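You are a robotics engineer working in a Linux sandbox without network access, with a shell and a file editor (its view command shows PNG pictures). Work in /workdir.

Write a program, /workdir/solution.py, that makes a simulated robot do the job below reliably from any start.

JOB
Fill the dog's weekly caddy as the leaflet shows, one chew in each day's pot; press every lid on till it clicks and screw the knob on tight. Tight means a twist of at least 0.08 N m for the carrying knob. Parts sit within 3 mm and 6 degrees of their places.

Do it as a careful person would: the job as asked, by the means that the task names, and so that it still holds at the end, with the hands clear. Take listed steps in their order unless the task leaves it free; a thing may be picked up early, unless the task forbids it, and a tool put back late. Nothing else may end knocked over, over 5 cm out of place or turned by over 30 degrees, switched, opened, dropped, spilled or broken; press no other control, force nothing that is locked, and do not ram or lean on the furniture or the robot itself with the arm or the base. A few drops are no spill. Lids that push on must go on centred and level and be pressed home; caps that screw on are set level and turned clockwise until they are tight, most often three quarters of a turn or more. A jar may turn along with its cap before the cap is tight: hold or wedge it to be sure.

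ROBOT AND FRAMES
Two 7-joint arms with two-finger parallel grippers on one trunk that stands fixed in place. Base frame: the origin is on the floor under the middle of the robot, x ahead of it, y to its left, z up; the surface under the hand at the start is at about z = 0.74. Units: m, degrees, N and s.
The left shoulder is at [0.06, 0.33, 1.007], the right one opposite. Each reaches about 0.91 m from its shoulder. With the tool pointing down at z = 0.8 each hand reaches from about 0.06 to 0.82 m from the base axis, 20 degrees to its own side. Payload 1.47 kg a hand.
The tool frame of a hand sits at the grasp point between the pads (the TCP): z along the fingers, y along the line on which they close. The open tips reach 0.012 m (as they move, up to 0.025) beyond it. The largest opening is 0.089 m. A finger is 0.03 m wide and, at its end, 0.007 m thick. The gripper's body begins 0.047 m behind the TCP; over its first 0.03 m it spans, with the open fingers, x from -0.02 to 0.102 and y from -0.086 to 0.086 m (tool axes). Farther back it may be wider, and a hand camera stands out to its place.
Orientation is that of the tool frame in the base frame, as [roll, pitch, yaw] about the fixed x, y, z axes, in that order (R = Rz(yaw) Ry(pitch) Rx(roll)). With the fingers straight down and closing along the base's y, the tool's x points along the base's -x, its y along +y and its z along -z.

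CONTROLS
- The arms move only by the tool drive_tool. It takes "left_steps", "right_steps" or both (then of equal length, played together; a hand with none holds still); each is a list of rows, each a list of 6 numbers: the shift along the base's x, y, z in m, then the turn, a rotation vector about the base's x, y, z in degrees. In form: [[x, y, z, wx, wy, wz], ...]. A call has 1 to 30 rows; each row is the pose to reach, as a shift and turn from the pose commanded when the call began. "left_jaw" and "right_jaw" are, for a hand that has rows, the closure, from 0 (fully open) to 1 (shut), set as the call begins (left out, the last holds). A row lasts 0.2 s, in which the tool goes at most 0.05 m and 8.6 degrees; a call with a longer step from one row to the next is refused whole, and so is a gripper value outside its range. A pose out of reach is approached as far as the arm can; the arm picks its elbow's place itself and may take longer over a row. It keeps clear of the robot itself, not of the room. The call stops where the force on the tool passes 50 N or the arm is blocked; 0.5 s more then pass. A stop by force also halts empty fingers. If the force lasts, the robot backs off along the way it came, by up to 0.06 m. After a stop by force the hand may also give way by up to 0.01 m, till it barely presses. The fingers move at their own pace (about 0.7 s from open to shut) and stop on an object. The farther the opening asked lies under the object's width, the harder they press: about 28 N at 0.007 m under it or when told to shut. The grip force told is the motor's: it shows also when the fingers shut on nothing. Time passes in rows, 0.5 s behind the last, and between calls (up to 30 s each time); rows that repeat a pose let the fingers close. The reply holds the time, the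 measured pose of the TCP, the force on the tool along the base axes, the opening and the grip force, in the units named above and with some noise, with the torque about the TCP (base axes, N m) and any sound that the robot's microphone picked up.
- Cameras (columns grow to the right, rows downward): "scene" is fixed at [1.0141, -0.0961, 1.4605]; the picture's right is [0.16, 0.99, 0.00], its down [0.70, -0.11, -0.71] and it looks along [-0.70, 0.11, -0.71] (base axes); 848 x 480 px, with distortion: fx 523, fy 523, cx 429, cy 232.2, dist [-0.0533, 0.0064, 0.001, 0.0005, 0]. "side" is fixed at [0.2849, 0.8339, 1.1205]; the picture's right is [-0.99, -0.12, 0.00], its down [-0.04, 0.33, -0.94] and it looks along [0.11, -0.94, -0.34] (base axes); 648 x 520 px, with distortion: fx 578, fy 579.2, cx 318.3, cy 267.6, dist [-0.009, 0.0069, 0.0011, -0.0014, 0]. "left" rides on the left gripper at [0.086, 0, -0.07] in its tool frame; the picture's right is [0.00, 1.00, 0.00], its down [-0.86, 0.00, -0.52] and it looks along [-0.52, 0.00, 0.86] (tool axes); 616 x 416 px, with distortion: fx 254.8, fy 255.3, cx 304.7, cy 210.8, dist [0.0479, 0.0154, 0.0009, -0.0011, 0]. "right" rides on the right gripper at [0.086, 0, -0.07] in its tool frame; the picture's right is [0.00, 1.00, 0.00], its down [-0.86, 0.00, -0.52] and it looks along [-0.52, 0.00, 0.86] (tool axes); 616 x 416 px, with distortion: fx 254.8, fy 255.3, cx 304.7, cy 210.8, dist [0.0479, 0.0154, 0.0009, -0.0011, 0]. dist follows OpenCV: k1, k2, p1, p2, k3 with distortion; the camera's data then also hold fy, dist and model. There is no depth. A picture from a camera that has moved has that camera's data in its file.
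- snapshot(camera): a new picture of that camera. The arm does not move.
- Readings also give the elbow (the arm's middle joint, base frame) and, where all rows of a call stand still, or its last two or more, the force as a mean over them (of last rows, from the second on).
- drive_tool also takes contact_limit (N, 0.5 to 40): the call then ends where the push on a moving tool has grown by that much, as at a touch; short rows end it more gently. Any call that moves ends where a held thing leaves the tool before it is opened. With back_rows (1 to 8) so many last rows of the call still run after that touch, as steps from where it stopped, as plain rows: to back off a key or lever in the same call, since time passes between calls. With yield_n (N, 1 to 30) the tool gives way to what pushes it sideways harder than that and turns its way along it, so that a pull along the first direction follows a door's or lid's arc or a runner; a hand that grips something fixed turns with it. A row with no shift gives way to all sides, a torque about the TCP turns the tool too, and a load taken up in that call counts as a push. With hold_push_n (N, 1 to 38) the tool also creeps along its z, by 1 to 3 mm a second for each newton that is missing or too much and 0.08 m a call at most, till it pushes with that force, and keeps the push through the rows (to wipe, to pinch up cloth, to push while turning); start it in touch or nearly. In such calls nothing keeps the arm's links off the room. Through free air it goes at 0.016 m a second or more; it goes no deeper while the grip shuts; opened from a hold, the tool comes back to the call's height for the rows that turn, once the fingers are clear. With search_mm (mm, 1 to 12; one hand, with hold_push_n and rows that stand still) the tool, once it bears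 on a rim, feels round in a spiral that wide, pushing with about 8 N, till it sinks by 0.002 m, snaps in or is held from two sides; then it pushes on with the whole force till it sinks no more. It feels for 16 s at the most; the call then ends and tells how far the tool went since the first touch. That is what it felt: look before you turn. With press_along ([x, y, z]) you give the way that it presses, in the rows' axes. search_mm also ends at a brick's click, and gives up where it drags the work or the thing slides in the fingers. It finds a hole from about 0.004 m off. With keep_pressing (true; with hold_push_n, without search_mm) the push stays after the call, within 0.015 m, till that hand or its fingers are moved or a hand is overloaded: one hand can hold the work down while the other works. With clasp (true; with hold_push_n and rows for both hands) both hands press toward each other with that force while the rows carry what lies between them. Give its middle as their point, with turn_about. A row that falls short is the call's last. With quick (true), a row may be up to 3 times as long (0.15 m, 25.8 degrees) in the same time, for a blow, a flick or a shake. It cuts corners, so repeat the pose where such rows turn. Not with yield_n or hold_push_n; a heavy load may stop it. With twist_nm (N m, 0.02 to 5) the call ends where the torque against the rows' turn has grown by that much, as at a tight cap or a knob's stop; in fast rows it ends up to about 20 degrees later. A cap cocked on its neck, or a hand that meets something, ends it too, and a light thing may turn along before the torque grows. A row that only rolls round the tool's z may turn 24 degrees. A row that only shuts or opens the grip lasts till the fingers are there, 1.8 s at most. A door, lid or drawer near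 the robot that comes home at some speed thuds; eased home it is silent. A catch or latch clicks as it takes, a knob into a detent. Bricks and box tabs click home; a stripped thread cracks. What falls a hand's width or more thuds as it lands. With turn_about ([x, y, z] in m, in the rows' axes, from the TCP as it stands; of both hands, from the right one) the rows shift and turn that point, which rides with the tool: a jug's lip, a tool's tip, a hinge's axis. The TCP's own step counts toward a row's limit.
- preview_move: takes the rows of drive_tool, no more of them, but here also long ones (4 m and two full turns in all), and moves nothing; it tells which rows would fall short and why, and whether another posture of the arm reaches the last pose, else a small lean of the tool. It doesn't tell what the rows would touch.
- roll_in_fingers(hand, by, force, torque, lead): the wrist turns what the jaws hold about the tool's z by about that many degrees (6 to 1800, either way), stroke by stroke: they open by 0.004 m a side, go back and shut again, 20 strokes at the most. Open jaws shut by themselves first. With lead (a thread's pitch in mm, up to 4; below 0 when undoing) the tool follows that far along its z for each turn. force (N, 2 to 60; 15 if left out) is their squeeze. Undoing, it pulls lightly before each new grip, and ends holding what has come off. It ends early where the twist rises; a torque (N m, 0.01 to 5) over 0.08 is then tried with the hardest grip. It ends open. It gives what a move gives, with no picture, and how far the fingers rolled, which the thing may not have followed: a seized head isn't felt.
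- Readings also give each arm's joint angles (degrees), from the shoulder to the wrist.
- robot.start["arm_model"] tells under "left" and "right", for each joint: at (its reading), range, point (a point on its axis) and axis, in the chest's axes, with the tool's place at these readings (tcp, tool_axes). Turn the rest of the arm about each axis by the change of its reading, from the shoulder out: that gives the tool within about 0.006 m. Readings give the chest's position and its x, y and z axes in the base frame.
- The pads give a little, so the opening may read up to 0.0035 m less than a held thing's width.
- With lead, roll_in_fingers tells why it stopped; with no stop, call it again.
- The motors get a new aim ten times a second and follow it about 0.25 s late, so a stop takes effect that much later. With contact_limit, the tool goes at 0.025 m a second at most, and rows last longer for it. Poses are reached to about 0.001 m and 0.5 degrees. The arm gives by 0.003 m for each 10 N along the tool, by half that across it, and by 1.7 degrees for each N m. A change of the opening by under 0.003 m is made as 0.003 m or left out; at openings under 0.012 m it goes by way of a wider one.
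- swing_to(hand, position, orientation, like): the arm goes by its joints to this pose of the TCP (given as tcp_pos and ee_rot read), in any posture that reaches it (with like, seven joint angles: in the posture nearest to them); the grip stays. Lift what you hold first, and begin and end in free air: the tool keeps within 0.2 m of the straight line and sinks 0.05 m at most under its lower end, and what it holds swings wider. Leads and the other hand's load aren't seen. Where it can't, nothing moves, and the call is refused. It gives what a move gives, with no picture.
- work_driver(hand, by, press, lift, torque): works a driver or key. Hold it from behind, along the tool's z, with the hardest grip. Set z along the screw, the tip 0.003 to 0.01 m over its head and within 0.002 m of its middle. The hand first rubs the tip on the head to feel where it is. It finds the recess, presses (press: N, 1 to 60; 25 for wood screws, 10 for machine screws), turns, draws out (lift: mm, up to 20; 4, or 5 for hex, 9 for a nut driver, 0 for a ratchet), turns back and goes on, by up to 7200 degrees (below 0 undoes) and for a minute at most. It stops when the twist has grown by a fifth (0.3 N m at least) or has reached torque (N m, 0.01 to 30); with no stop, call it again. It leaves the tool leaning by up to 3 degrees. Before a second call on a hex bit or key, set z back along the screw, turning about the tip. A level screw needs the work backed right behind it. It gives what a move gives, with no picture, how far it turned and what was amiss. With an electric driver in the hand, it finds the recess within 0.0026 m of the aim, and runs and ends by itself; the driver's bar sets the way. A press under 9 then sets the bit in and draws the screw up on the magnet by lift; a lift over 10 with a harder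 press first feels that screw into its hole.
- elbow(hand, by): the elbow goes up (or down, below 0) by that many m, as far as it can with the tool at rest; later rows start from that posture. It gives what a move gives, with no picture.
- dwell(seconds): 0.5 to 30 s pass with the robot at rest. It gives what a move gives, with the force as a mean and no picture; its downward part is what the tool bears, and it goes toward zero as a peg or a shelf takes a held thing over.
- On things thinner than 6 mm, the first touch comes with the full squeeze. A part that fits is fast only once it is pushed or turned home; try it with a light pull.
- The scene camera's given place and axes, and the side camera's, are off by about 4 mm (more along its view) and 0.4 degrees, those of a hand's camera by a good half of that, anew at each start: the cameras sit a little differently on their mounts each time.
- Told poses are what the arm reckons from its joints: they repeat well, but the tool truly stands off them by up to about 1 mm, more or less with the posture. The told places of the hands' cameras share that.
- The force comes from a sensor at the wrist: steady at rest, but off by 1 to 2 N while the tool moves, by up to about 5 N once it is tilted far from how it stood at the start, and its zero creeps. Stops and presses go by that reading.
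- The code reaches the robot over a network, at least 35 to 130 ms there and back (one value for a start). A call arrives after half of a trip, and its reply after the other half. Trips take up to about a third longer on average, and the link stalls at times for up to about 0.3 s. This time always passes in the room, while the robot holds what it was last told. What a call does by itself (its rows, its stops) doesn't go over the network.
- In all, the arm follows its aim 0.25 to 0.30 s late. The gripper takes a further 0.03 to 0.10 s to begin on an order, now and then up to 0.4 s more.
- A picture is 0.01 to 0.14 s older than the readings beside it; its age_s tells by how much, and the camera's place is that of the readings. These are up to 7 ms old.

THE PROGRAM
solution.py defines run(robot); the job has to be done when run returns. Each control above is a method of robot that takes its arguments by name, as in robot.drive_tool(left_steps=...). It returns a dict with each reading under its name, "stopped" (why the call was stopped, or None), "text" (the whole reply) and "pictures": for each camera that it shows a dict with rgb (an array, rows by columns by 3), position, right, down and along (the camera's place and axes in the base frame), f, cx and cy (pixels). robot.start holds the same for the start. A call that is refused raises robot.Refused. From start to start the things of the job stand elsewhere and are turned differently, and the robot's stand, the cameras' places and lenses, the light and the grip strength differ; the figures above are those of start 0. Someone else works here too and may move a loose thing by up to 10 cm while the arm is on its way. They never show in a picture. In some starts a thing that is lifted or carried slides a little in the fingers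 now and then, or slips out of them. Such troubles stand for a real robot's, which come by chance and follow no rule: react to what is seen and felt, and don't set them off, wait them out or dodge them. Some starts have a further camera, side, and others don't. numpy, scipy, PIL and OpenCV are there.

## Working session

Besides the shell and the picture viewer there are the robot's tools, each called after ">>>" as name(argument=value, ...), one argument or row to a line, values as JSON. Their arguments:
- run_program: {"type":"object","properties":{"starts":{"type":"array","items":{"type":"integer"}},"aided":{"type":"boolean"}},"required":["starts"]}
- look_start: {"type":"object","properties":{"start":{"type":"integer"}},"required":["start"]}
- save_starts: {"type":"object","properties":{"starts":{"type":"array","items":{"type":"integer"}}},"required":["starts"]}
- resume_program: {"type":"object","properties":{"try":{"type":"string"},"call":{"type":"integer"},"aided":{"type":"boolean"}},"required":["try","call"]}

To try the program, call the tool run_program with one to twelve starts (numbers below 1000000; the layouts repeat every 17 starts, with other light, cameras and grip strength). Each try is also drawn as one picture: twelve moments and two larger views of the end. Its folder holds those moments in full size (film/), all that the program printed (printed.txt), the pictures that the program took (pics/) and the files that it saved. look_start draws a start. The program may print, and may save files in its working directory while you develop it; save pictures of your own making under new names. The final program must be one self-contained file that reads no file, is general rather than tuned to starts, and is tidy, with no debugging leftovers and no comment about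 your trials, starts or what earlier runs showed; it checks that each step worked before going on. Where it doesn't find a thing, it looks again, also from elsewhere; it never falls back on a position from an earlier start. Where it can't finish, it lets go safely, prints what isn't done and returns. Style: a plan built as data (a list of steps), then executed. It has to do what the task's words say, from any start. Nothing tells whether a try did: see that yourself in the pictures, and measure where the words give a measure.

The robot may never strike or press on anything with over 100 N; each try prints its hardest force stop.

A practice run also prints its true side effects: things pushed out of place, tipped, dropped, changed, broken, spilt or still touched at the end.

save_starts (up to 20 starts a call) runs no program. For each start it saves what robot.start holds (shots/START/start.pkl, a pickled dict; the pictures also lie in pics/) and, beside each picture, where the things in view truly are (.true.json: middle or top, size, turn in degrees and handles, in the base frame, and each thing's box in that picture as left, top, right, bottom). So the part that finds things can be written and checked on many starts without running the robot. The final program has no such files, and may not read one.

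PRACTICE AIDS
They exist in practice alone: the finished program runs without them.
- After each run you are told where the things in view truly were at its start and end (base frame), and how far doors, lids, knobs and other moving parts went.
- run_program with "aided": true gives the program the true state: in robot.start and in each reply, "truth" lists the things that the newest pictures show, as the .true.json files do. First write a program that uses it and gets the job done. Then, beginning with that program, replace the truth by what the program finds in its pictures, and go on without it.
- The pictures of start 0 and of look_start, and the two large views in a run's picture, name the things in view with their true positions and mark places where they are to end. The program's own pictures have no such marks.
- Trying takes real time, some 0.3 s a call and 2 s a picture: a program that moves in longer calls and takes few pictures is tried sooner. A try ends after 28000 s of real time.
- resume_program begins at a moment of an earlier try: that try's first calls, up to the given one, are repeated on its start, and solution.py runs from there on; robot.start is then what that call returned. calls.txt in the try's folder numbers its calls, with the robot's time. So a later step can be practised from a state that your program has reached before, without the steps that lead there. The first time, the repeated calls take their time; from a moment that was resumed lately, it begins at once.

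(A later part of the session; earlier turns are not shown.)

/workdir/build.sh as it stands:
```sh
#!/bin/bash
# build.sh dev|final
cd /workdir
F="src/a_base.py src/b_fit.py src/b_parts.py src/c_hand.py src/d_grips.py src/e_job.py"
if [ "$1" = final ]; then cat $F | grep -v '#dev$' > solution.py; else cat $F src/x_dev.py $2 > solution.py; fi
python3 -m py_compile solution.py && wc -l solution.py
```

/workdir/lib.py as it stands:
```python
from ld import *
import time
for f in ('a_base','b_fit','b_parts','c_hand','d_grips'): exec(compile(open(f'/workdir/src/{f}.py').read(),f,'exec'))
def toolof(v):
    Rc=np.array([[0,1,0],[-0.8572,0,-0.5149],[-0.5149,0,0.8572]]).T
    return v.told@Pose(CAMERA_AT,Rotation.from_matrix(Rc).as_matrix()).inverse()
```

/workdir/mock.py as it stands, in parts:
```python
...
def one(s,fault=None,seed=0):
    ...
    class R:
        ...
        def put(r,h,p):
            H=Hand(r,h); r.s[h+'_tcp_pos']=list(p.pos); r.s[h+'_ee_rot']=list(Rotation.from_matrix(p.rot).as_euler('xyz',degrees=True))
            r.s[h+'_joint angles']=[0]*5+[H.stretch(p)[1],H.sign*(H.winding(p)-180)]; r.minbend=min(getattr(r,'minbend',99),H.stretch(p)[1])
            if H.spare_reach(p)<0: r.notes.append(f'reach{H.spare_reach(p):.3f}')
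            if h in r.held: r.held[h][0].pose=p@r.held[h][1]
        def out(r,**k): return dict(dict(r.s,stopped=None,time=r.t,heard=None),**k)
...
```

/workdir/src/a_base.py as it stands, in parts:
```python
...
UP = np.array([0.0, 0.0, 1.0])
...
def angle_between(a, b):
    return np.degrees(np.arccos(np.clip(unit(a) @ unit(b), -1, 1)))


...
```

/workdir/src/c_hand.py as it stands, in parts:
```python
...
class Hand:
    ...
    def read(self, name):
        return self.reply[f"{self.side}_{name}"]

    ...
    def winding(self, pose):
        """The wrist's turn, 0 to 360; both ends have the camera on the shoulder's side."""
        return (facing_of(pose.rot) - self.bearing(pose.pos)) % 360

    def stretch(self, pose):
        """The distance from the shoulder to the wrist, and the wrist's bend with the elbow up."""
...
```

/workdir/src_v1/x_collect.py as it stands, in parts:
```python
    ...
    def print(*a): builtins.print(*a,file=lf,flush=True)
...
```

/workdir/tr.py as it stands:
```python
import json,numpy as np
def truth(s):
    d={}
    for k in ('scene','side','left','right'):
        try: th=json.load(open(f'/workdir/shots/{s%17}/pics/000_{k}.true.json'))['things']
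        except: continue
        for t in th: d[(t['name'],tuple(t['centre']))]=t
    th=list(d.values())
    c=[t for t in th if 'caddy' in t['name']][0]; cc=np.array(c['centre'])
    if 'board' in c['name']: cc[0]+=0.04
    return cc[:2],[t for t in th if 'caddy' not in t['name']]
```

```bash
cd /workdir && cat > /tmp/m2.py <<'EOF'
import re,sys
s=open('/workdir/mock.py').read()
s=s.replace("r.minbend=min(getattr(r,'minbend',99),H.stretch(p)[1])","r.minbend=min(getattr(r,'minbend',99),H.stretch(p)[1])\n            if H.stretch(p)[1]<14:\n                import traceback; print('   low',h,round(H.stretch(p)[1]),np.round(p.pos,3),'tilt',round(angle_between(p.axis,-UP)),'wind',round(H.winding(p)),[f.name for f in traceback.extract_stack()[-9:-3]])")
open('/tmp/mock2.py','w').write(s)
EOF
python3 /tmp/m2.py && cd /workdir && timeout 550 python3 /tmp/mock2.py "[0,4,5,7,13,16]" 2>&1 | cut -c1-220 | head -90
```

```text
   low left 10 [0.268 0.048 0.795] tilt 28 wind 234 ['close', 'bring', 'pick', 'go', 'move', 'drive']
   low left 4 [0.28  0.048 0.773] tilt 28 wind 232 ['attempt', 'close', 'bring', 'pick', 'move', 'drive']
   low left 4 [0.28  0.048 0.773] tilt 28 wind 232 ['close', 'bring', 'pick', 'close_on', 'set_opening', 'drive']
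   low left 7 [0.273 0.048 0.786] tilt 28 wind 233 ['close', 'bring', 'pick', 'go', 'move', 'drive']
   low right 7 [ 0.268 -0.099  0.795] tilt 27 wind 117 ['close', 'bring', 'pick', 'go', 'move', 'drive']
   low right 0 [ 0.279 -0.099  0.773] tilt 27 wind 118 ['attempt', 'close', 'bring', 'pick', 'move', 'drive']
   low right 0 [ 0.279 -0.099  0.773] tilt 27 wind 118 ['close', 'bring', 'pick', 'close_on', 'set_opening', 'drive']
   low right 4 [ 0.272 -0.099  0.786] tilt 27 wind 118 ['close', 'bring', 'pick', 'go', 'move', 'drive']
0 placed 15 t 758 cpu 3 staged 0 L/R 8 7 bend 0 [] []
   low right 6 [ 0.381 -0.275  0.798] tilt 16 wind 156 ['close', 'bring', 'pick', 'go', 'move', 'drive']
   low right -1 [ 0.387 -0.273  0.774] tilt 16 wind 156 ['attempt', 'close', 'bring', 'pick', 'move', 'drive']
   low right -1 [ 0.387 -0.273  0.774] tilt 16 wind 156 ['close', 'bring', 'pick', 'close_on', 'set_opening', 'drive']
   low right 3 [ 0.383 -0.274  0.789] tilt 16 wind 156 ['close', 'bring', 'pick', 'go', 'move', 'drive']
4 placed 15 t 738 cpu 4 staged 0 L/R 8 7 bend -1 [] []
   low right 8 [ 0.267 -0.056  0.795] tilt 32 wind 142 ['close', 'bring', 'pick', 'go', 'move', 'drive']
   low right 2 [ 0.28  -0.056  0.774] tilt 32 wind 144 ['attempt', 'close', 'bring', 'pick', 'move', 'drive']
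   low right 2 [ 0.28  -0.056  0.774] tilt 32 wind 144 ['close', 'bring', 'pick', 'close_on', 'set_opening', 'drive']
   low right 5 [ 0.272 -0.056  0.787] tilt 32 wind 143 ['close', 'bring', 'pick', 'go', 'move', 'drive']
5 placed 15 t 762 cpu 3 staged 1 L/R 8 8 bend 2 [] [" press a lid on the Sun pot Setback('the right hand has no way to grip the lid')"]
   low right 9 [ 0.37  -0.203  0.797] tilt 17 wind 187 ['close', 'bring', 'pick', 'go', 'move', 'drive']
   low right 2 [ 0.378 -0.205  0.773] tilt 17 wind 188 ['attempt', 'close', 'bring', 'pick', 'move', 'drive']
   low right 2 [ 0.378 -0.205  0.773] tilt 17 wind 188 ['close', 'bring', 'pick', 'close_on', 'set_opening', 'drive']
   low right 6 [ 0.373 -0.204  0.787] tilt 17 wind 188 ['close', 'bring', 'pick', 'go', 'move', 'drive']
7 placed 15 t 750 cpu 4 staged 0 L/R 3 12 bend 2 [] []
   low right 14 [ 0.362 -0.286  0.82 ] tilt 17 wind 201 ['bring', 'approach', 'travel', 'go', 'move', 'drive']
   low right 5 [ 0.369 -0.287  0.796] tilt 17 wind 202 ['close', 'bring', 'pick', 'go', 'move', 'drive']
   low right -3 [ 0.377 -0.289  0.772] tilt 17 wind 202 ['attempt', 'close', 'bring', 'pick', 'move', 'drive']
   low right -3 [ 0.377 -0.289  0.772] tilt 17 wind 202 ['close', 'bring', 'pick', 'close_on', 'set_opening', 'drive']
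   low right 2 [ 0.372 -0.288  0.787] tilt 17 wind 202 ['close', 'bring', 'pick', 'go', 'move', 'drive']
13 placed 15 t 746 cpu 4 staged 0 L/R 4 11 bend -3 [] []
   low right 6 [ 0.365 -0.224  0.822] tilt 22 wind 161 ['bring', 'approach', 'travel', 'go', 'move', 'drive']
   low right -2 [ 0.375 -0.224  0.799] tilt 22 wind 161 ['close', 'bring', 'pick', 'go', 'move', 'drive']
   low right -9 [ 0.384 -0.224  0.776] tilt 22 wind 162 ['attempt', 'close', 'bring', 'pick', 'move', 'drive']
   low right -9 [ 0.384 -0.224  0.776] tilt 22 wind 162 ['close', 'bring', 'pick', 'close_on', 'set_opening', 'drive']
   low right -5 [ 0.379 -0.224  0.79 ] tilt 22 wind 162 ['close', 'bring', 'pick', 'go', 'move', 'drive']
16 placed 15 t 729 cpu 4 staged 0 L/R 7 8 bend -9 [] []
```

```bash
cd /workdir && ls runs | tr '\n' ' '; echo; grep -n "grip \|SETBACK" runs/013_start17/log.txt | cut -c1-220 | tail -12; cat t12.py
```

```text
002_start0 003_start0 004_start0 006_start1 006_start4 007_start1 007_start2 008_start10 008_start13 008_start15 008_start16 008_start4 008_start6 009_start0 009_start2 010_start1 010_start10 010_start13 010_start15 010_start19 010_start3 010_start4 010_start5 010_start6 010_start8 011_start0 011_start10 011_start3 011_start4 011_start5 011_start8 012_start0 013_start11 013_start12 013_start14 013_start17 013_start20 013_start22 013_start23 013_start36 013_start7 013_start9 014_start5 
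80:[144 224s p40] grip left True 0.03901 <[460.1, 323.2, 786.7] ax[0.0, 0.0] h-62.3> <[455.8, -19.7, 819.7] ax[0.0, 0.0] h-90.1> 118.7 131.4
93:[166 260s p45] grip left True 1.231 <[280.4, 48.0, 773.8] ax[28.0, 0.3] h-16.6> <[432.4, 30.5, 811.1] ax[0.0, 0.0] h-90.2> 217.3 128.6
105:[185 294s p48] grip right True 0.4104 <[447.5, -139.5, 777.1] ax[0.0, 0.0] h15.0> <[457.2, 79.4, 811.1] ax[0.0, 0.0] h38.1> 168.8 172.3
119:[204 322s p51] grip right True 0.7275 <[564.0, -188.3, 777.1] ax[0.0, 0.0] h120.0> <[510.8, 92.4, 811.1] ax[0.0, 0.0] h166.6> 284.3 303.5
131:[222 353s p54] grip right True 1.227 <[281.2, -99.2, 773.3] ax[25.4, -0.4] h16.7> <[554.2, 56.8, 811.1] ax[0.0, 0.0] h-65.1> 148.9 76.89
144:[241 385s p57] grip right True 0.4275 <[481.5, -285.1, 777.1] ax[0.0, 0.0] h45.0> <[553.4, 2.0, 811.1] ax[0.0, 0.0] h63.8> 218.9 209.9
158:[260 416s p60] grip right True 0.4298 <[367.4, -267.4, 777.1] ax[0.0, 0.0] h-0.0> <[510.1, -31.8, 811.1] ax[0.0, 0.0] h12.2> 168.5 158.7
170:[278 444s p63] grip right True 0.633 <[298.3, -267.1, 777.1] ax[0.0, 0.0] h120.0> <[456.1, -19.4, 811.1] ax[0.0, 0.0] h140.7> 285.2 282.6
183:[297 476s p66] grip left True 0.01546 <[523.2, 253.8, 792.6] ax[0.0, 0.0] h-105.0> <[495.9, 31.2, 852.4] ax[0.0, 0.0] h-135.2> 84.35 79.28
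186:[302 484s p66] SETBACK screw the knob on tight Setback('the left hand was stopped in row 5 (left hand): the held thing left the tool; the commanded pose is now the measured one')
187:[304 486s p67] SETBACK screw the knob on tight Setback('the knob is no longer where it was')
190:[308 490s p69] grip left True 0.0245 <[519.5, 239.0, 792.6] ax[0.0, 0.0] h-120.0> <[495.9, 31.2, 852.4] ax[0.0, 0.0] h-135.2> 71.2 79.28
from lib import *
import re,ast,sys
sh={'left':np.array([0.06,0.33,1.007]),'right':np.array([0.06,-0.33,1.007])}
def pred(side,p):
    arm=p.pos-0.247*p.axis-sh[side]; al=arm@p.axis; ac=np.linalg.norm(arm-al*p.axis)-0.076; sp=np.hypot(al,ac)
    return np.degrees(np.arctan2(ac,al)-np.arccos(np.clip((sp*sp+.3512**2-.2977**2)/(2*sp*.3512),-1,1)))-12.75
for run in sorted(glob.glob(f'runs/{sys.argv[1]}_start*')):
    rows=[]
    for l in open(run+'/replies.txt'):
        m=re.match(r'(\d+) (\w+) (\w+) (\{.*\}) (\[.*?\]) (\[.*?\]) (\[.*?\]) (\[.*?\]) (\S+) (\S+) (\[.*?\])',l)
        if not m: continue
        p=Pose(np.array(ast.literal_eval(m[5])),Rotation.from_euler('xyz',ast.literal_eval(m[6]),degrees=True).as_matrix()); j=ast.literal_eval(m[11])
        rows.append((int(m[1]),pred(m[3],p),angle_between(p.axis,-UP),*j))
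    r=np.array(rows); low=r[(r[:,8]<22)|(abs(r[:,7])>100)]
    print(run[5:],'maxabs',abs(r[:,3:]).max(0).round().astype(int),'minj6',r[:,8].min(),[(int(a[0]),int(a[1]),int(a[2]),int(a[7]),int(a[8])) for a in low[:9]])
```

```bash
cd /workdir && awk '$1>=164 && $1<=176' runs/013_start17/replies.txt | cut -c1-330; echo; awk '$1>=220 && $1<=230' runs/013_start17/replies.txt | cut -c1-330; python3 t12.py 013 | cut -c1-330
```

```text
164 drive_tool left {} [0.2568, 0.0484, 0.8172] [-172.3, -26.9, -16.6] [0.4, 0.1, -0.2] [-0.01, 0.04, 0.0] 0.0581 0.1 [-83.8, 12.5, 146.7, 159.1, -64.0, 35.4, 103.3] None None
165 drive_tool left {} [0.2568, 0.0484, 0.8176] [-172.4, -26.8, -16.6] [0.4, -0.1, -0.1] [0.01, 0.05, 0.0] 0.0581 0.1 [-83.8, 12.6, 146.7, 159.2, -64.1, 35.4, 103.1] None None
167 drive_tool left {} [0.2689, 0.048, 0.7961] [-172.0, -27.2, -16.7] [0.6, -0.1, -0.4] [0.01, 0.07, -0.01] 0.0581 0.1 [-84.4, 5.6, 144.4, 157.7, -69.0, 29.7, 107.3] None None
168 drive_tool left {'contact_limit': 5} [0.2803, 0.0475, 0.7734] [-172.0, -27.2, -16.7] [0.5, 0.1, -0.1] [-0.02, 0.06, -0.02] 0.0581 0.1 [-85.0, -2.1, 142.1, 155.6, -74.1, 23.3, 112.2] None None
169 drive_tool left {'left_jaw': 0.5833333333333334} [0.2805, 0.0478, 0.7735] [-171.9, -26.9, -16.4] [0.6, -0.2, -0.1] [0.04, 0.06, 0.01] 0.0439 16.3 [-84.9, -2.0, 142.0, 155.6, -72.9, 23.4, 111.2] None None
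170 drive_tool left {} [0.2729, 0.048, 0.787] [-171.9, -26.9, -16.9] [0.6, 0.1, -0.6] [0.0, 0.05, -0.02] 0.0439 16.6 [-83.6, 2.8, 142.4, 157.0, -70.3, 27.2, 108.3] None None
171 drive_tool left {} [0.4331, 0.0303, 0.8658] [-180.0, -0.3, -89.8] [0.4, 0.1, -0.4] [-0.01, 0.06, -0.01] 0.0439 16.5 [-83.7, -17.6, 119.9, 123.1, 20.5, 49.6, -66.0] None None
173 drive_tool left {} [0.4313, 0.0307, 0.824] [179.8, 0.2, -90.3] [0.6, 0.0, -0.4] [0.02, 0.09, -0.01] 0.0439 16.5 [-87.6, -23.3, 124.7, 124.5, 27.2, 45.3, -70.9] None None
174 drive_tool left {'contact_limit': 5} [0.4315, 0.0298, 0.8123] [179.8, 0.2, -90.3] [0.2, -0.3, 0.1] [-0.02, 0.02, -0.01] 0.0439 16.3 [-88.9, -25.1, 126.2, 124.6, 29.4, 44.1, -72.3] stopped in row 6 (left hand): the force on the tool changed by as much as was asked; the commanded pose now lies on the row's line, as far along a
175 drive_tool left {'left_jaw': 0.4144144144144145} [0.4314, 0.0298, 0.8123] [179.8, 0.2, -90.3] [0.4, 0.1, -0.3] [-0.01, 0.06, -0.01] 0.0521 0.1 [-88.8, -25.1, 126.2, 124.6, 29.4, 44.1, -72.3] None None
176 drive_tool left {} [0.4313, 0.0301, 0.8297] [179.9, 0.1, -90.3] [0.5, 0.0, -0.5] [0.02, 0.06, -0.02] 0.0521 0.0 [-86.7, -22.9, 123.6, 124.3, 26.7, 46.0, -70.5] None None

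221 drive_tool right {} [0.259, -0.0992, 0.8181] [172.6, -25.3, 16.7] [0.2, 0.5, -0.5] [-0.06, 0.0, -0.07] 0.0581 0.0 [-92.6, 23.5, 147.5, 167.4, -67.7, 36.9, 98.1] None None
223 drive_tool right {} [0.2705, -0.0985, 0.7955] [172.5, -24.3, 16.8] [0.1, 0.4, -0.4] [-0.03, 0.0, -0.07] 0.0581 0.1 [-92.8, 14.9, 143.7, 165.3, -72.8, 29.8, 101.3] None None
224 drive_tool right {'contact_limit': 5} [0.281, -0.0999, 0.7737] [172.5, -24.3, 16.8] [0.1, 0.7, -0.7] [-0.07, -0.01, -0.07] 0.0581 0.1 [-93.3, 6.4, 141.0, 163.0, -80.2, 23.0, 107.9] None None
225 drive_tool right {'right_jaw': 0.5833333333333334} [0.2816, -0.0993, 0.7741] [172.6, -24.4, 16.8] [0.2, 0.8, 1.2] [-0.08, -0.01, -0.06] 0.0437 16.8 [-93.2, 6.4, 140.9, 162.9, -80.2, 23.0, 107.9] None None
226 drive_tool right {} [0.2744, -0.0996, 0.7856] [172.5, -24.3, 16.9] [0.4, 0.5, -0.7] [-0.06, 0.03, -0.07] 0.0437 16.9 [-92.2, 11.5, 141.6, 164.5, -76.1, 27.0, 104.0] None None
227 drive_tool right {} [0.5537, 0.0579, 0.8653] [179.8, -0.1, -65.5] [0.3, -0.4, -0.2] [0.06, 0.05, -0.02] 0.0437 16.7 [-112.7, -43.8, 138.6, 81.6, 29.9, 66.1, 87.1] None None
229 drive_tool right {} [0.5534, 0.0571, 0.8259] [-179.8, 0.3, -65.0] [0.4, 0.0, -0.1] [0.02, 0.06, -0.01] 0.0437 17.1 [-113.6, -45.7, 141.1, 84.6, 31.4, 60.5, 85.4] None None
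230 drive_tool right {'contact_limit': 5} [0.5538, 0.0576, 0.8124] [-179.9, -0.2, -65.0] [-0.2, -0.2, 0.4] [0.02, 0.03, -0.02] 0.0437 16.7 [-113.5, -47.4, 141.1, 84.5, 32.1, 59.6, 85.2] stopped in row 7 (right hand): the force on the tool changed by as much as was asked; the commanded pose now lies on the row's line, as far alon
013_start11 maxabs [143  76 150 168  83  95 142] minj6 8.5 [(59, -1, 41, -74, 14), (124, 11, 41, -48, 19), (125, 10, 42, -49, 17), (126, 10, 42, -48, 18), (145, 5, 42, -45, 10), (146, 3, 42, -45, 8), (147, 5, 42, -44, 9)]
013_start12 maxabs [155  68 147 149  88  86 130] minj6 14.1 [(78, 15, 42, -24, 17), (79, 14, 42, -25, 16), (80, 12, 41, -24, 14)]
013_start14 maxabs [155  72 152 150  96  87 151] minj6 -5.1 [(46, 7, 41, -32, 10), (47, 5, 42, -33, 7), (48, -5, 42, -29, -5)]
013_start17 maxabs [154  70 152 172 119  95 163] minj6 10.6 [(57, 7, 41, -43, 12), (58, 5, 42, -43, 10), (80, -20, 42, 118, 13), (99, 18, 41, 25, 21), (100, 17, 41, 24, 19)]
013_start20 maxabs [160  80 162 161 155 103 176] minj6 -94.9 [(40, -14, 42, 51, -17), (41, -18, 42, 46, -21), (42, -17, 42, 47, -20), (61, -21, 42, 33, -23), (62, -23, 42, 22, -24), (63, -20, 42, -61, -33), (64, 46, 0, -140, -67), (66, 67, 0, -155, -72), (83, 3, 41, -74, 21)]
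013_start22 maxabs [137  80 123 169  82 103 138] minj6 1.1 [(90, 3, 41, -69, 17), (91, 1, 42, -70, 16), (92, -6, 42, -82, 8), (111, 7, 41, -57, 17), (112, 5, 42, -58, 15), (132, -7, 42, -75, 2), (133, -8, 42, -76, 1), (169, -1, 41, -61, 6), (170, -3, 42, -62, 4)]
013_start23 maxabs [131  64 145 142  81  85 129] minj6 -13.8 [(106, 14, 41, -24, 16), (167, 17, 41, -21, 19), (168, 16, 42, -21, 17), (169, -11, 42, 0, -11), (172, -12, 42, -8, -12), (173, -13, 42, -8, -13), (174, -12, 42, -4, -12)]
013_start36 maxabs [142  71 151 170  76 101 161] minj6 -9.5 [(41, 4, 42, -47, 9), (42, 2, 42, -48, 7), (43, 8, 42, -47, 14), (62, 9, 42, -38, 13), (63, 7, 41, -39, 11), (64, -9, 42, -32, -9), (83, 10, 42, -34, 14), (84, 9, 42, -34, 12), (85, 8, 42, -34, 12)]
013_start7 maxabs [149  88 123 138 161  96 176] minj6 -95.9 [(40, 21, 42, -4, 21), (41, 19, 41, -4, 19), (42, 18, 41, -3, 18), (104, 13, 42, -43, 19), (105, 11, 42, -44, 17), (106, -10, 41, -36, -9), (126, -13, 41, -101, 9), (127, -15, 42, -106, 9), (128, -18, 42, -129, -1)]
013_start9 maxabs [148  72 152 168 112  86 162] minj6 7.2 [(41, 6, 42, -49, 13), (42, 5, 42, -50, 11), (43, 1, 42, -50, 7), (150, -17, 42, -111, 15), (169, 9, 42, -5, 10), (170, 8, 42, -6, 9), (171, 8, 42, -5, 8)]
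```

```bash
cd /workdir && ./build.sh dev
```

```text
1609 solution.py
```

>>> run_program(
  starts=[102,103,104,105,106,107,108,109,112,115,117,118],
  aided=true,
)

```text
start 102: the program ran to its end; ended at 764 s after 389 calls; force stops 0; side effects: none; picture: runs/015_start102/film.png
truly, at the start (base frame, m): joint chew middle [0.369, -0.041, 0.76], turned -76.0 degrees; probiotic chew middle [0.355, 0.233, 0.76], turned 16.0 degrees; salmon chew middle [0.459, 0.323, 0.76], turned 117.0 degrees; joint chew middle [0.369, 0.194, 0.76], turned -116.0 degrees; probiotic chew middle [0.552, 0.197, 0.76], turned 98.0 degrees; joint chew middle [0.342, 0.332, 0.76], turned 69.0 degrees; salmon chew middle [0.28, -0.008, 0.749], turned 96.0 degrees; window lid middle [0.297, -0.267, 0.758], turned -113.0 degrees; window lid middle [0.48, -0.285, 0.758], turned 24.0 degrees; window lid middle [0.289, 0.048, 0.755], turned -92.0 degrees; window lid middle [0.366, -0.267, 0.758], turned -177.0 degrees; window lid middle [0.563, -0.188, 0.758], turned 177.0 degrees; window lid middle [0.446, -0.139, 0.758], turned 102.0 degrees; window lid middle [0.288, -0.099, 0.755], turned -133.0 degrees; carrying knob middle [0.522, 0.253, 0.767], turned 82.0 degrees; weekly chew caddy middle [0.495, 0.03, 0.783], turned -90.0 degrees
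truly, at the end (base frame, m): joint chew middle [0.434, 0.031, 0.778], turned -90.0 degrees; probiotic chew middle [0.553, 0.002, 0.778], turned -1.0 degrees; salmon chew middle [0.457, -0.019, 0.778], turned 88.0 degrees; joint chew middle [0.555, 0.057, 0.778], turned -90.0 degrees; probiotic chew middle [0.458, 0.08, 0.778], turned 89.0 degrees; joint chew middle [0.51, -0.032, 0.778], turned 90.0 degrees; salmon chew middle [0.511, 0.093, 0.778], turned 89.0 degrees; window lid middle [0.456, -0.02, 0.791], turned -92.0 degrees; window lid middle [0.553, 0.002, 0.791], turned 41.0 degrees; window lid middle [0.432, 0.031, 0.791], turned 177.0 degrees; window lid middle [0.51, -0.032, 0.791], turned -164.0 degrees; window lid middle [0.511, 0.092, 0.791], turned -151.0 degrees; window lid middle [0.457, 0.08, 0.791], turned 110.0 degrees; window lid middle [0.554, 0.057, 0.791], turned -64.0 degrees; carrying knob middle [0.496, 0.03, 0.819], turned 51.0 degrees

start 103: the program ran to its end; ended at 727 s after 375 calls; force stops 0; side effects: none; picture: runs/015_start103/film.png
truly, at the start (base frame, m): joint chew middle [0.424, 0.219, 0.76], turned -15.0 degrees; probiotic chew middle [0.336, 0.278, 0.748], turned 10.0 degrees; salmon chew middle [0.287, 0.232, 0.76], turned -88.0 degrees; joint chew middle [0.297, -0.191, 0.76], turned 83.0 degrees; probiotic chew middle [0.254, 0.121, 0.76], turned 87.0 degrees; joint chew middle [0.332, 0.133, 0.76], turned -22.0 degrees; salmon chew middle [0.326, 0.086, 0.76], turned -174.0 degrees; window lid middle [0.236, 0.063, 0.755], turned 37.0 degrees; window lid middle [0.43, -0.31, 0.758], turned 90.0 degrees; window lid middle [0.295, -0.268, 0.758], turned 125.0 degrees; window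 lid middle [0.416, -0.393, 0.757], turned -19.0 degrees; window lid middle [0.492, -0.375, 0.758], turned 2.0 degrees; window lid middle [0.302, -0.366, 0.758], turned 8.0 degrees; window lid middle [0.301, -0.113, 0.758], turned 108.0 degrees; carrying knob middle [0.459, 0.163, 0.767], turned 123.0 degrees; weekly chew caddy middle [0.445, -0.07, 0.783], turned -90.0 degrees
truly, at the end (base frame, m): joint chew middle [0.457, -0.133, 0.778], turned 0.0 degrees; probiotic chew middle [0.501, -0.099, 0.778], turned 39.0 degrees; salmon chew middle [0.403, -0.118, 0.778], turned -91.0 degrees; joint chew middle [0.38, -0.068, 0.778], turned 89.0 degrees; probiotic chew middle [0.405, -0.018, 0.778], turned 89.0 degrees; joint chew middle [0.502, -0.043, 0.778], turned -2.0 degrees; salmon chew middle [0.459, -0.008, 0.778], turned 179.0 degrees; window lid middle [0.38, -0.068, 0.791], turned -26.0 degrees; window lid middle [0.459, -0.007, 0.791], turned 123.0 degrees; window lid middle [0.403, -0.119, 0.791], turned 146.0 degrees; window lid middle [0.501, -0.098, 0.791], turned -36.0 degrees; window lid middle [0.502, -0.043, 0.791], turned 42.0 degrees; window lid middle [0.457, -0.132, 0.791], turned 35.0 degrees; window lid middle [0.405, -0.019, 0.791], turned 103.0 degrees; carrying knob middle [0.444, -0.07, 0.819], turned 91.0 degrees

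start 104: the program ran to its end; ended at 795 s after 401 calls; force stops 0; side effects: none; picture: runs/015_start104/film.png
truly, at the start (base frame, m): joint chew middle [0.363, 0.135, 0.76], turned 66.0 degrees; probiotic chew middle [0.306, 0.049, 0.76], turned -70.0 degrees; salmon chew middle [0.308, -0.006, 0.76], turned 28.0 degrees; joint chew middle [0.324, 0.166, 0.76], turned 158.0 degrees; probiotic chew middle [0.395, 0.238, 0.76], turned 143.0 degrees; joint chew middle [0.486, 0.252, 0.76], turned 21.0 degrees; salmon chew middle [0.442, 0.112, 0.76], turned -35.0 degrees; window lid middle [0.462, -0.336, 0.758], turned -144.0 degrees; window lid middle [0.397, -0.262, 0.758], turned -115.0 degrees; window lid middle [0.607, -0.244, 0.758], turned -76.0 degrees; window lid middle [0.534, -0.328, 0.758], turned 19.0 degrees; window lid middle [0.288, -0.218, 0.755], turned 86.0 degrees; window lid middle [0.333, -0.097, 0.758], turned -83.0 degrees; window lid middle [0.553, 0.192, 0.758], turned 111.0 degrees; carrying knob middle [0.361, 0.4, 0.756], turned 170.0 degrees; weekly chew caddy middle [0.495, -0.02, 0.783], turned -90.0 degrees
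truly, at the end (base frame, m): joint chew middle [0.431, -0.019, 0.778], turned 90.0 degrees; probiotic chew middle [0.455, 0.029, 0.778], turned 0.0 degrees; salmon chew middle [0.455, -0.071, 0.778], turned 0.0 degrees; joint chew middle [0.553, 0.006, 0.778], turned 179.0 degrees; probiotic chew middle [0.553, -0.05, 0.778], turned 180.0 degrees; joint chew middle [0.509, -0.084, 0.778], turned -1.0 degrees; salmon chew middle [0.51, 0.041, 0.778], turned -1.0 degrees; window lid middle [0.454, -0.07, 0.791], turned -107.0 degrees; window lid middle [0.553, 0.007, 0.791], turned -93.0 degrees; window lid middle [0.509, 0.042, 0.791], turned -60.0 degrees; window lid middle [0.508, -0.083, 0.791], turned 47.0 degrees; window lid middle [0.552, -0.049, 0.791], turned 72.0 degrees; window lid middle [0.455, 0.03, 0.791], turned -90.0 degrees; window lid middle [0.431, -0.02, 0.791], turned 81.0 degrees; carrying knob middle [0.495, -0.02, 0.819], turned 143.0 degrees

start 105: the program ran to its end; ended at 813 s after 380 calls; force stops 0; side effects: none; picture: runs/015_start105/film.png
truly, at the start (base frame, m): joint chew middle [0.35, -0.069, 0.76], turned -167.0 degrees; probiotic chew middle [0.396, 0.181, 0.76], turned -179.0 degrees; salmon chew middle [0.313, 0.066, 0.76], turned -23.0 degrees; joint chew middle [0.299, -0.066, 0.76], turned 154.0 degrees; probiotic chew middle [0.281, -0.224, 0.748], turned -68.0 degrees; joint chew middle [0.495, 0.141, 0.76], turned -109.0 degrees; salmon chew middle [0.325, 0.116, 0.76], turned 168.0 degrees; window lid middle [0.525, -0.262, 0.758], turned 75.0 degrees; window lid middle [0.584, -0.38, 0.758], turned 40.0 degrees; window lid middle [0.299, -0.126, 0.758], turned 3.0 degrees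; window lid middle [0.347, -0.243, 0.758], turned -47.0 degrees; window lid middle [0.355, -0.446, 0.756], turned -15.0 degrees; window lid middle [0.426, -0.452, 0.754], turned -158.0 degrees; window lid middle [0.549, 0.024, 0.758], turned 41.0 degrees; carrying knob middle [0.373, -0.331, 0.767], turned 27.0 degrees; weekly chew caddy middle [0.495, -0.12, 0.783], turned -90.0 degrees
truly, at the end (base frame, m): joint chew middle [0.405, -0.054, 0.76], turned -173.0 degrees; probiotic chew middle [0.552, -0.15, 0.778], turned 179.0 degrees; salmon chew middle [0.51, -0.059, 0.778], turned -1.0 degrees; joint chew middle [0.431, -0.119, 0.778], turned 179.0 degrees; probiotic chew middle [0.456, -0.07, 0.778], turned -91.0 degrees; joint chew middle [0.554, -0.094, 0.778], turned -91.0 degrees; salmon chew middle [0.455, -0.17, 0.778], turned 180.0 degrees; window lid middle [0.456, -0.07, 0.791], turned 37.0 degrees; window lid middle [0.552, -0.149, 0.791], turned 29.0 degrees; window lid middle [0.553, -0.094, 0.791], turned -18.0 degrees; window lid middle [0.51, -0.058, 0.791], turned -23.0 degrees; window lid middle [0.355, -0.447, 0.755], turned -15.0 degrees; window lid middle [0.454, -0.17, 0.791], turned -146.0 degrees; window lid middle [0.431, -0.12, 0.791], turned 25.0 degrees; carrying knob middle [0.495, -0.121, 0.819], turned 56.0 degrees
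Not done: put a joint chew in the Sat pot (the right hand has no way to grip the joint chew)
Not done: square up the Sat chew (an earlier step failed)
Not done: check the Sat chew (an earlier step failed)
Not done: press a lid on the Sat pot (an earlier step failed)

start 106: the program ran to its end; ended at 206 s after 102 calls; force stops 0; side effects: none; picture: runs/015_start106/film.png
truly, at the start (base frame, m): joint chew middle [0.424, 0.334, 0.76], turned -168.0 degrees; probiotic chew middle [0.648, 0.16, 0.76], turned -102.0 degrees; salmon chew middle [0.421, 0.101, 0.76], turned 130.0 degrees; joint chew middle [0.459, -0.078, 0.76], turned 21.0 degrees; probiotic chew middle [0.45, 0.002, 0.76], turned 66.0 degrees; joint chew middle [0.552, 0.377, 0.748], turned -87.0 degrees; salmon chew middle [0.424, 0.228, 0.76], turned 164.0 degrees; window lid middle [0.525, -0.211, 0.758], turned -38.0 degrees; window lid middle [0.425, -0.179, 0.758], turned 134.0 degrees; window lid middle [0.675, -0.18, 0.758], turned -85.0 degrees; window lid middle [0.392, -0.273, 0.755], turned 31.0 degrees; window lid middle [0.387, -0.023, 0.755], turned -162.0 degrees; window lid middle [0.596, -0.122, 0.758], turned -94.0 degrees; window lid middle [0.616, -0.285, 0.758], turned -76.0 degrees; carrying knob middle [0.381, 0.051, 0.755], turned 58.0 degrees; chew caddy parts board middle [0.555, 0.03, 0.75], turned -90.0 degrees
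truly, at the end (base frame, m): joint chew middle [0.424, 0.334, 0.76], turned -168.0 degrees; probiotic chew middle [0.648, 0.16, 0.76], turned -102.0 degrees; salmon chew middle [0.421, 0.101, 0.76], turned 130.0 degrees; joint chew middle [0.459, -0.078, 0.76], turned 21.0 degrees; probiotic chew middle [0.45, 0.002, 0.76], turned 66.0 degrees; joint chew middle [0.552, 0.377, 0.748], turned -87.0 degrees; salmon chew middle [0.424, 0.228, 0.76], turned 164.0 degrees; window lid middle [0.525, -0.211, 0.758], turned -38.0 degrees; window lid middle [0.425, -0.179, 0.758], turned 134.0 degrees; window lid middle [0.675, -0.18, 0.758], turned -85.0 degrees; window lid middle [0.387, -0.023, 0.755], turned -162.0 degrees; window lid middle [0.596, -0.122, 0.758], turned -94.0 degrees; window lid middle [0.616, -0.285, 0.758], turned -76.0 degrees; carrying knob middle [0.381, 0.051, 0.755], turned 58.0 degrees
Not done: find the caddy and the parts (the caddy was not found)
Not done: put a joint chew in the Mon pot (an earlier step failed)
Not done: square up the Mon chew (an earlier step failed)
Not done: put a joint chew in the Thu pot (an earlier step failed)
Not done: square up the Thu chew (an earlier step failed)
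Not done: put a joint chew in the Sat pot (an earlier step failed)
Not done: square up the Sat chew (an earlier step failed)
Not done: put a probiotic chew in the Tue pot (an earlier step failed)
Not done: square up the Tue chew (an earlier step failed)
Not done: put a probiotic chew in the Fri pot (an earlier step failed)
Not done: square up the Fri chew (an earlier step failed)
Not done: put a salmon chew in the Wed pot (an earlier step failed)
Not done: square up the Wed chew (an earlier step failed)
Not done: put a salmon chew in the Sun pot (an earlier step failed)
Not done: square up the Sun chew (an earlier step failed)
Not done: check the Mon chew (an earlier step failed)
Not done: press a lid on the Mon pot (an earlier step failed)
Not done: check the Tue chew (an earlier step failed)
Not done: press a lid on the Tue pot (an earlier step failed)
Not done: check the Wed chew (an earlier step failed)
Not done: press a lid on the Wed pot (an earlier step failed)
Not done: check the Thu chew (an earlier step failed)
Not done: press a lid on the Thu pot (an earlier step failed)
Not done: check the Fri chew (an earlier step failed)
Not done: press a lid on the Fri pot (an earlier step failed)
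Not done: check the Sat chew (an earlier step failed)
Not done: press a lid on the Sat pot (an earlier step failed)
Not done: check the Sun chew (an earlier step failed)
Not done: press a lid on the Sun pot (an earlier step failed)
Not done: screw the knob on tight (an earlier step failed)

start 107: the program ran to its end; ended at 884 s after 463 calls; force stops 0; side effects: none; picture: runs/015_start107/film.png
truly, at the start (base frame, m): joint chew middle [0.517, 0.082, 0.76], turned 44.0 degrees; probiotic chew middle [0.449, 0.063, 0.76], turned -36.0 degrees; salmon chew middle [0.575, 0.015, 0.76], turned 60.0 degrees; joint chew middle [0.296, -0.22, 0.76], turned -48.0 degrees; probiotic chew middle [0.325, 0.155, 0.76], turned -117.0 degrees; joint chew middle [0.393, 0.198, 0.76], turned -119.0 degrees; salmon chew middle [0.337, 0.084, 0.76], turned 12.0 degrees; window lid middle [0.291, -0.056, 0.757], turned -26.0 degrees; window lid middle [0.505, -0.444, 0.757], turned -26.0 degrees; window lid middle [0.587, -0.35, 0.758], turned -159.0 degrees; window lid middle [0.433, -0.317, 0.758], turned 37.0 degrees; window lid middle [0.38, -0.421, 0.758], turned -46.0 degrees; window lid middle [0.29, -0.325, 0.756], turned 109.0 degrees; window lid middle [0.505, -0.277, 0.758], turned 0.0 degrees; carrying knob middle [0.327, -0.133, 0.767], turned -175.0 degrees; weekly chew caddy middle [0.495, -0.12, 0.783], turned -90.0 degrees
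truly, at the end (base frame, m): joint chew middle [0.553, -0.093, 0.778], turned 91.0 degrees; probiotic chew middle [0.554, -0.148, 0.778], turned 1.0 degrees; salmon chew middle [0.509, -0.059, 0.778], turned 91.0 degrees; joint chew middle [0.432, -0.122, 0.778], turned -90.0 degrees; probiotic chew middle [0.455, -0.071, 0.778], turned -89.0 degrees; joint chew middle [0.511, -0.184, 0.778], turned -89.0 degrees; salmon chew middle [0.456, -0.171, 0.778], turned 2.0 degrees; window lid middle [0.508, -0.058, 0.791], turned -36.0 degrees; window lid middle [0.553, -0.147, 0.791], turned -26.0 degrees; window lid middle [0.552, -0.092, 0.791], turned -133.0 degrees; window lid middle [0.455, -0.071, 0.791], turned 62.0 degrees; window lid middle [0.51, -0.183, 0.791], turned -18.0 degrees; window lid middle [0.456, -0.171, 0.791], turned 166.0 degrees; window lid middle [0.431, -0.122, 0.791], turned 15.0 degrees; carrying knob middle [0.495, -0.121, 0.819], turned 170.0 degrees

start 108: the program ran to its end; ended at 810 s after 371 calls; force stops 0; side effects: none; picture: runs/015_start108/film.png
truly, at the start (base frame, m): joint chew middle [0.413, -0.135, 0.748], turned -82.0 degrees; probiotic chew middle [0.593, 0.326, 0.748], turned 86.0 degrees; salmon chew middle [0.457, -0.023, 0.76], turned -4.0 degrees; joint chew middle [0.635, 0.241, 0.76], turned -71.0 degrees; probiotic chew middle [0.61, 0.201, 0.76], turned -155.0 degrees; joint chew middle [0.561, 0.26, 0.76], turned 75.0 degrees; salmon chew middle [0.49, 0.009, 0.76], turned 155.0 degrees; window lid middle [0.452, -0.242, 0.758], turned -29.0 degrees; window lid middle [0.745, -0.193, 0.758], turned 53.0 degrees; window lid middle [0.633, -0.184, 0.758], turned 36.0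 degrees; window lid middle [0.569, -0.265, 0.758], turned 143.0 degrees; window lid middle [0.478, -0.329, 0.758], turned 23.0 degrees; window lid middle [0.706, -0.292, 0.758], turned 117.0 degrees; window lid middle [0.491, -0.162, 0.758], turned 179.0 degrees; carrying knob middle [0.507, 0.082, 0.767], turned -84.0 degrees; chew caddy parts board middle [0.605, -0.02, 0.75], turned -90.0 degrees
truly, at the end (base frame, m): joint chew middle [0.582, -0.023, 0.778], turned -87.0 degrees; probiotic chew middle [0.705, -0.045, 0.778], turned 43.0 degrees; salmon chew middle [0.609, -0.073, 0.778], turned 2.0 degrees; joint chew middle [0.701, 0.01, 0.778], turned -87.0 degrees; probiotic chew middle [0.604, 0.028, 0.778], turned -177.0 degrees; joint chew middle [0.662, -0.081, 0.778], turned 94.0 degrees; salmon chew middle [0.656, 0.043, 0.778], turned -177.0 degrees; window lid middle [0.701, 0.011, 0.791], turned 1.0 degrees; window lid middle [0.607, -0.072, 0.791], turned 62.0 degrees; window lid middle [0.581, -0.023, 0.791], turned 54.0 degrees; window lid middle [0.656, 0.043, 0.791], turned 163.0 degrees; window lid middle [0.662, -0.082, 0.791], turned 37.0 degrees; window lid middle [0.704, -0.045, 0.791], turned 139.0 degrees; window lid middle [0.603, 0.028, 0.791], turned -169.0 degrees; carrying knob middle [0.645, -0.02, 0.819], turned -84.0 degrees

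start 109: the program ran to its end; ended at 761 s after 365 calls; force stops 0; side effects: none; picture: runs/015_start109/film.png
truly, at the start (base frame, m): joint chew middle [0.431, 0.093, 0.76], turned 5.0 degrees; probiotic chew middle [0.605, 0.133, 0.76], turned 55.0 degrees; salmon chew middle [0.396, -0.067, 0.76], turned -98.0 degrees; joint chew middle [0.6, 0.086, 0.76], turned -171.0 degrees; probiotic chew middle [0.579, 0.185, 0.76], turned -162.0 degrees; joint chew middle [0.447, -0.165, 0.76], turned 96.0 degrees; salmon chew middle [0.517, 0.163, 0.76], turned 93.0 degrees; window lid middle [0.691, -0.272, 0.758], turned -97.0 degrees; window lid middle [0.677, -0.367, 0.758], turned -11.0 degrees; window lid middle [0.653, 0.02, 0.758], turned -121.0 degrees; window lid middle [0.383, -0.206, 0.754], turned -90.0 degrees; window lid middle [0.606, -0.273, 0.758], turned 120.0 degrees; window lid middle [0.467, -0.426, 0.758], turned 94.0 degrees; window lid middle [0.414, -0.353, 0.758], turned 6.0 degrees; carrying knob middle [0.437, 0.03, 0.767], turned 146.0 degrees; chew caddy parts board middle [0.555, -0.12, 0.75], turned -90.0 degrees
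truly, at the end (base frame, m): joint chew middle [0.608, -0.181, 0.778], turned 0.0 degrees; probiotic chew middle [0.556, -0.068, 0.778], turned 88.0 degrees; salmon chew middle [0.611, -0.058, 0.778], turned -91.0 degrees; joint chew middle [0.653, -0.092, 0.778], turned 178.0 degrees; probiotic chew middle [0.651, -0.148, 0.778], turned 179.0 degrees; joint chew middle [0.531, -0.117, 0.778], turned 88.0 degrees; salmon chew middle [0.554, -0.168, 0.778], turned 88.0 degrees; window lid middle [0.611, -0.057, 0.791], turned 112.0 degrees; window lid middle [0.652, -0.149, 0.791], turned -9.0 degrees; window lid middle [0.531, -0.118, 0.791], turned -137.0 degrees; window lid middle [0.653, -0.093, 0.791], turned -157.0 degrees; window lid middle [0.556, -0.068, 0.791], turned 97.0 degrees; window lid middle [0.554, -0.168, 0.791], turned 113.0 degrees; window lid middle [0.608, -0.182, 0.791], turned 18.0 degrees; carrying knob middle [0.595, -0.119, 0.819], turned 115.0 degrees

start 112: the program ran to its end; ended at 767 s after 380 calls; force stops 0; side effects: none; picture: runs/015_start112/film.png
truly, at the start (base frame, m): joint chew middle [0.4, -0.032, 0.76], turned 76.0 degrees; probiotic chew middle [0.432, 0.388, 0.76], turned 23.0 degrees; salmon chew middle [0.6, 0.296, 0.76], turned -7.0 degrees; joint chew middle [0.41, 0.199, 0.76], turned 2.0 degrees; probiotic chew middle [0.532, 0.255, 0.76], turned -104.0 degrees; joint chew middle [0.506, 0.415, 0.749], turned -15.0 degrees; salmon chew middle [0.531, 0.3, 0.76], turned 99.0 degrees; window lid middle [0.465, 0.239, 0.758], turned -24.0 degrees; window lid middle [0.514, -0.114, 0.758], turned 84.0 degrees; window lid middle [0.534, -0.186, 0.758], turned 53.0 degrees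; window lid middle [0.422, -0.209, 0.758], turned -104.0 degrees; window lid middle [0.696, -0.109, 0.758], turned -124.0 degrees; window lid middle [0.679, -0.226, 0.758], turned 155.0 degrees; window lid middle [0.398, 0.05, 0.758], turned 112.0 degrees; carrying knob middle [0.599, -0.086, 0.767], turned 9.0 degrees; chew caddy parts board middle [0.555, 0.08, 0.75], turned -90.0 degrees
truly, at the end (base frame, m): joint chew middle [0.531, 0.083, 0.778], turned 89.0 degrees; probiotic chew middle [0.652, 0.05, 0.778], turned -1.0 degrees; salmon chew middle [0.612, 0.142, 0.778], turned -1.0 degrees; joint chew middle [0.654, 0.106, 0.778], turned -1.0 degrees; probiotic chew middle [0.557, 0.131, 0.778], turned -92.0 degrees; joint chew middle [0.608, 0.018, 0.778], turned -92.0 degrees; salmon chew middle [0.554, 0.03, 0.778], turned 88.0 degrees; window lid middle [0.556, 0.131, 0.791], turned -46.0 degrees; window lid middle [0.611, 0.142, 0.791], turned 120.0 degrees; window lid middle [0.607, 0.017, 0.791], turned 62.0 degrees; window lid middle [0.653, 0.106, 0.791], turned -66.0 degrees; window lid middle [0.652, 0.05, 0.791], turned 148.0 degrees; window lid middle [0.554, 0.031, 0.791], turned 175.0 degrees; window lid middle [0.531, 0.081, 0.791], turned 125.0 degrees; carrying knob middle [0.595, 0.08, 0.819], turned 22.0 degrees

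start 115: the program ran to its end; ended at 822 s after 396 calls; force stops 0; side effects: none; picture: runs/015_start115/film.png
truly, at the start (base frame, m): joint chew middle [0.542, 0.226, 0.748], turned 17.0 degrees; probiotic chew middle [0.428, -0.118, 0.76], turned 55.0 degrees; salmon chew middle [0.643, 0.053, 0.76], turned 170.0 degrees; joint chew middle [0.682, -0.003, 0.76], turned 35.0 degrees; probiotic chew middle [0.47, -0.171, 0.76], turned 53.0 degrees; joint chew middle [0.42, 0.089, 0.76], turned 120.0 degrees; salmon chew middle [0.598, 0.13, 0.76], turned -132.0 degrees; window lid middle [0.399, -0.212, 0.758], turned 34.0 degrees; window lid middle [0.413, -0.355, 0.758], turned -79.0 degrees; window lid middle [0.452, -0.278, 0.758], turned -88.0 degrees; window lid middle [0.494, -0.423, 0.758], turned -32.0 degrees; window lid middle [0.71, -0.305, 0.758], turned -63.0 degrees; window lid middle [0.636, -0.263, 0.758], turned -165.0 degrees; window lid middle [0.382, -0.29, 0.753], turned -91.0 degrees; carrying knob middle [0.43, 0.169, 0.767], turned -94.0 degrees; weekly chew caddy middle [0.595, -0.12, 0.783], turned -90.0 degrees
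truly, at the end (base frame, m): joint chew middle [0.608, -0.183, 0.778], turned 89.0 degrees; probiotic chew middle [0.652, -0.15, 0.778], turned -1.0 degrees; salmon chew middle [0.61, -0.059, 0.778], turned 180.0 degrees; joint chew middle [0.653, -0.094, 0.778], turned -1.0 degrees; probiotic chew middle [0.555, -0.071, 0.778], turned 90.0 degrees; joint chew middle [0.531, -0.119, 0.778], turned 91.0 degrees; salmon chew middle [0.554, -0.17, 0.778], turned 179.0 degrees; window lid middle [0.61, -0.058, 0.791], turned 36.0 degrees; window lid middle [0.609, -0.183, 0.791], turned -67.0 degrees; window lid middle [0.556, -0.07, 0.791], turned -65.0 degrees; window lid middle [0.555, -0.17, 0.791], turned -12.0 degrees; window lid middle [0.653, -0.093, 0.791], turned -98.0 degrees; window lid middle [0.531, -0.12, 0.791], turned -151.0 degrees; window lid middle [0.652, -0.149, 0.791], turned -56.0 degrees; carrying knob middle [0.595, -0.12, 0.819], turned -110.0 degrees

start 117: the program ran to its end; ended at 820 s after 391 calls; force stops 0; side effects: none; picture: runs/015_start117/film.png
truly, at the start (base frame, m): joint chew middle [0.402, -0.21, 0.76], turned 131.0 degrees; probiotic chew middle [0.552, 0.106, 0.76], turned -105.0 degrees; salmon chew middle [0.346, 0.105, 0.76], turned -2.0 degrees; joint chew middle [0.533, 0.07, 0.76], turned -24.0 degrees; probiotic chew middle [0.492, 0.152, 0.76], turned -120.0 degrees; joint chew middle [0.6, 0.043, 0.76], turned -66.0 degrees; salmon chew middle [0.56, 0.145, 0.76], turned 135.0 degrees; window lid middle [0.644, -0.261, 0.758], turned 55.0 degrees; window lid middle [0.373, -0.132, 0.758], turned 120.0 degrees; window lid middle [0.436, -0.287, 0.758], turned -28.0 degrees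; window lid middle [0.641, -0.404, 0.758], turned -151.0 degrees; window lid middle [0.335, -0.346, 0.754], turned -92.0 degrees; window lid middle [0.51, -0.451, 0.754], turned 110.0 degrees; window lid middle [0.355, -0.435, 0.755], turned 114.0 degrees; carrying knob middle [0.416, -0.352, 0.767], turned 75.0 degrees; weekly chew caddy middle [0.545, -0.12, 0.783], turned -90.0 degrees
truly, at the end (base frame, m): joint chew middle [0.481, -0.121, 0.778], turned 89.0 degrees; probiotic chew middle [0.506, -0.071, 0.778], turned -90.0 degrees; salmon chew middle [0.505, -0.171, 0.778], turned 0.0 degrees; joint chew middle [0.56, -0.184, 0.778], turned -90.0 degrees; probiotic chew middle [0.603, -0.149, 0.778], turned -179.0 degrees; joint chew middle [0.603, -0.094, 0.778], turned -90.0 degrees; salmon chew middle [0.561, -0.059, 0.778], turned 90.0 degrees; window lid middle [0.481, -0.12, 0.791], turned 10.0 degrees; window lid middle [0.505, -0.07, 0.791], turned 115.0 degrees; window lid middle [0.56, -0.058, 0.791], turned -71.0 degrees; window lid middle [0.603, -0.093, 0.791], turned -129.0 degrees; window lid middle [0.603, -0.149, 0.791], turned -52.0 degrees; window lid middle [0.559, -0.183, 0.791], turned 46.0 degrees; window lid middle [0.505, -0.171, 0.791], turned -172.0 degrees; carrying knob middle [0.545, -0.121, 0.819], turned 105.0 degrees

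start 118: the program ran to its end; ended at 767 s after 387 calls; force stops 0; side effects: none; picture: runs/015_start118/film.png
truly, at the start (base frame, m): joint chew middle [0.405, -0.05, 0.76], turned 102.0 degrees; probiotic chew middle [0.577, 0.317, 0.76], turned 160.0 degrees; salmon chew middle [0.415, 0.079, 0.76], turned -82.0 degrees; joint chew middle [0.421, 0.176, 0.76], turned 0.0 degrees; probiotic chew middle [0.424, 0.336, 0.76], turned -1.0 degrees; joint chew middle [0.457, 0.32, 0.76], turned 119.0 degrees; salmon chew middle [0.44, 0.252, 0.76], turned -39.0 degrees; window lid middle [0.473, -0.105, 0.758], turned 123.0 degrees; window lid middle [0.478, -0.256, 0.758], turned -12.0 degrees; window lid middle [0.552, -0.121, 0.758], turned -89.0 degrees; window lid middle [0.391, -0.224, 0.757], turned 156.0 degrees; window lid middle [0.691, -0.176, 0.758], turned 129.0 degrees; window lid middle [0.576, -0.299, 0.754], turned 145.0 degrees; window lid middle [0.542, -0.203, 0.758], turned -179.0 degrees; carrying knob middle [0.568, 0.224, 0.767], turned 94.0 degrees; chew caddy parts board middle [0.555, 0.03, 0.75], turned -90.0 degrees
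truly, at the end (base frame, m): joint chew middle [0.531, 0.029, 0.778], turned 89.0 degrees; probiotic chew middle [0.555, 0.079, 0.778], turned 180.0 degrees; salmon chew middle [0.609, 0.092, 0.778], turned -90.0 degrees; joint chew middle [0.653, 0.057, 0.778], turned 0.0 degrees; probiotic chew middle [0.652, 0.002, 0.778], turned 0.0 degrees; joint chew middle [0.609, -0.033, 0.778], turned 91.0 degrees; salmon chew middle [0.555, -0.02, 0.778], turned -90.0 degrees; window lid middle [0.555, 0.08, 0.791], turned 132.0 degrees; window lid middle [0.652, 0.001, 0.791], turned 7.0 degrees; window lid middle [0.531, 0.03, 0.791], turned -74.0 degrees; window lid middle [0.609, -0.033, 0.791], turned 165.0 degrees; window lid middle [0.609, 0.092, 0.791], turned 161.0 degrees; window lid middle [0.555, -0.021, 0.791], turned -166.0 degrees; window lid middle [0.653, 0.057, 0.791], turned -169.0 degrees; carrying knob middle [0.595, 0.029, 0.819], turned 77.0 degrees
```

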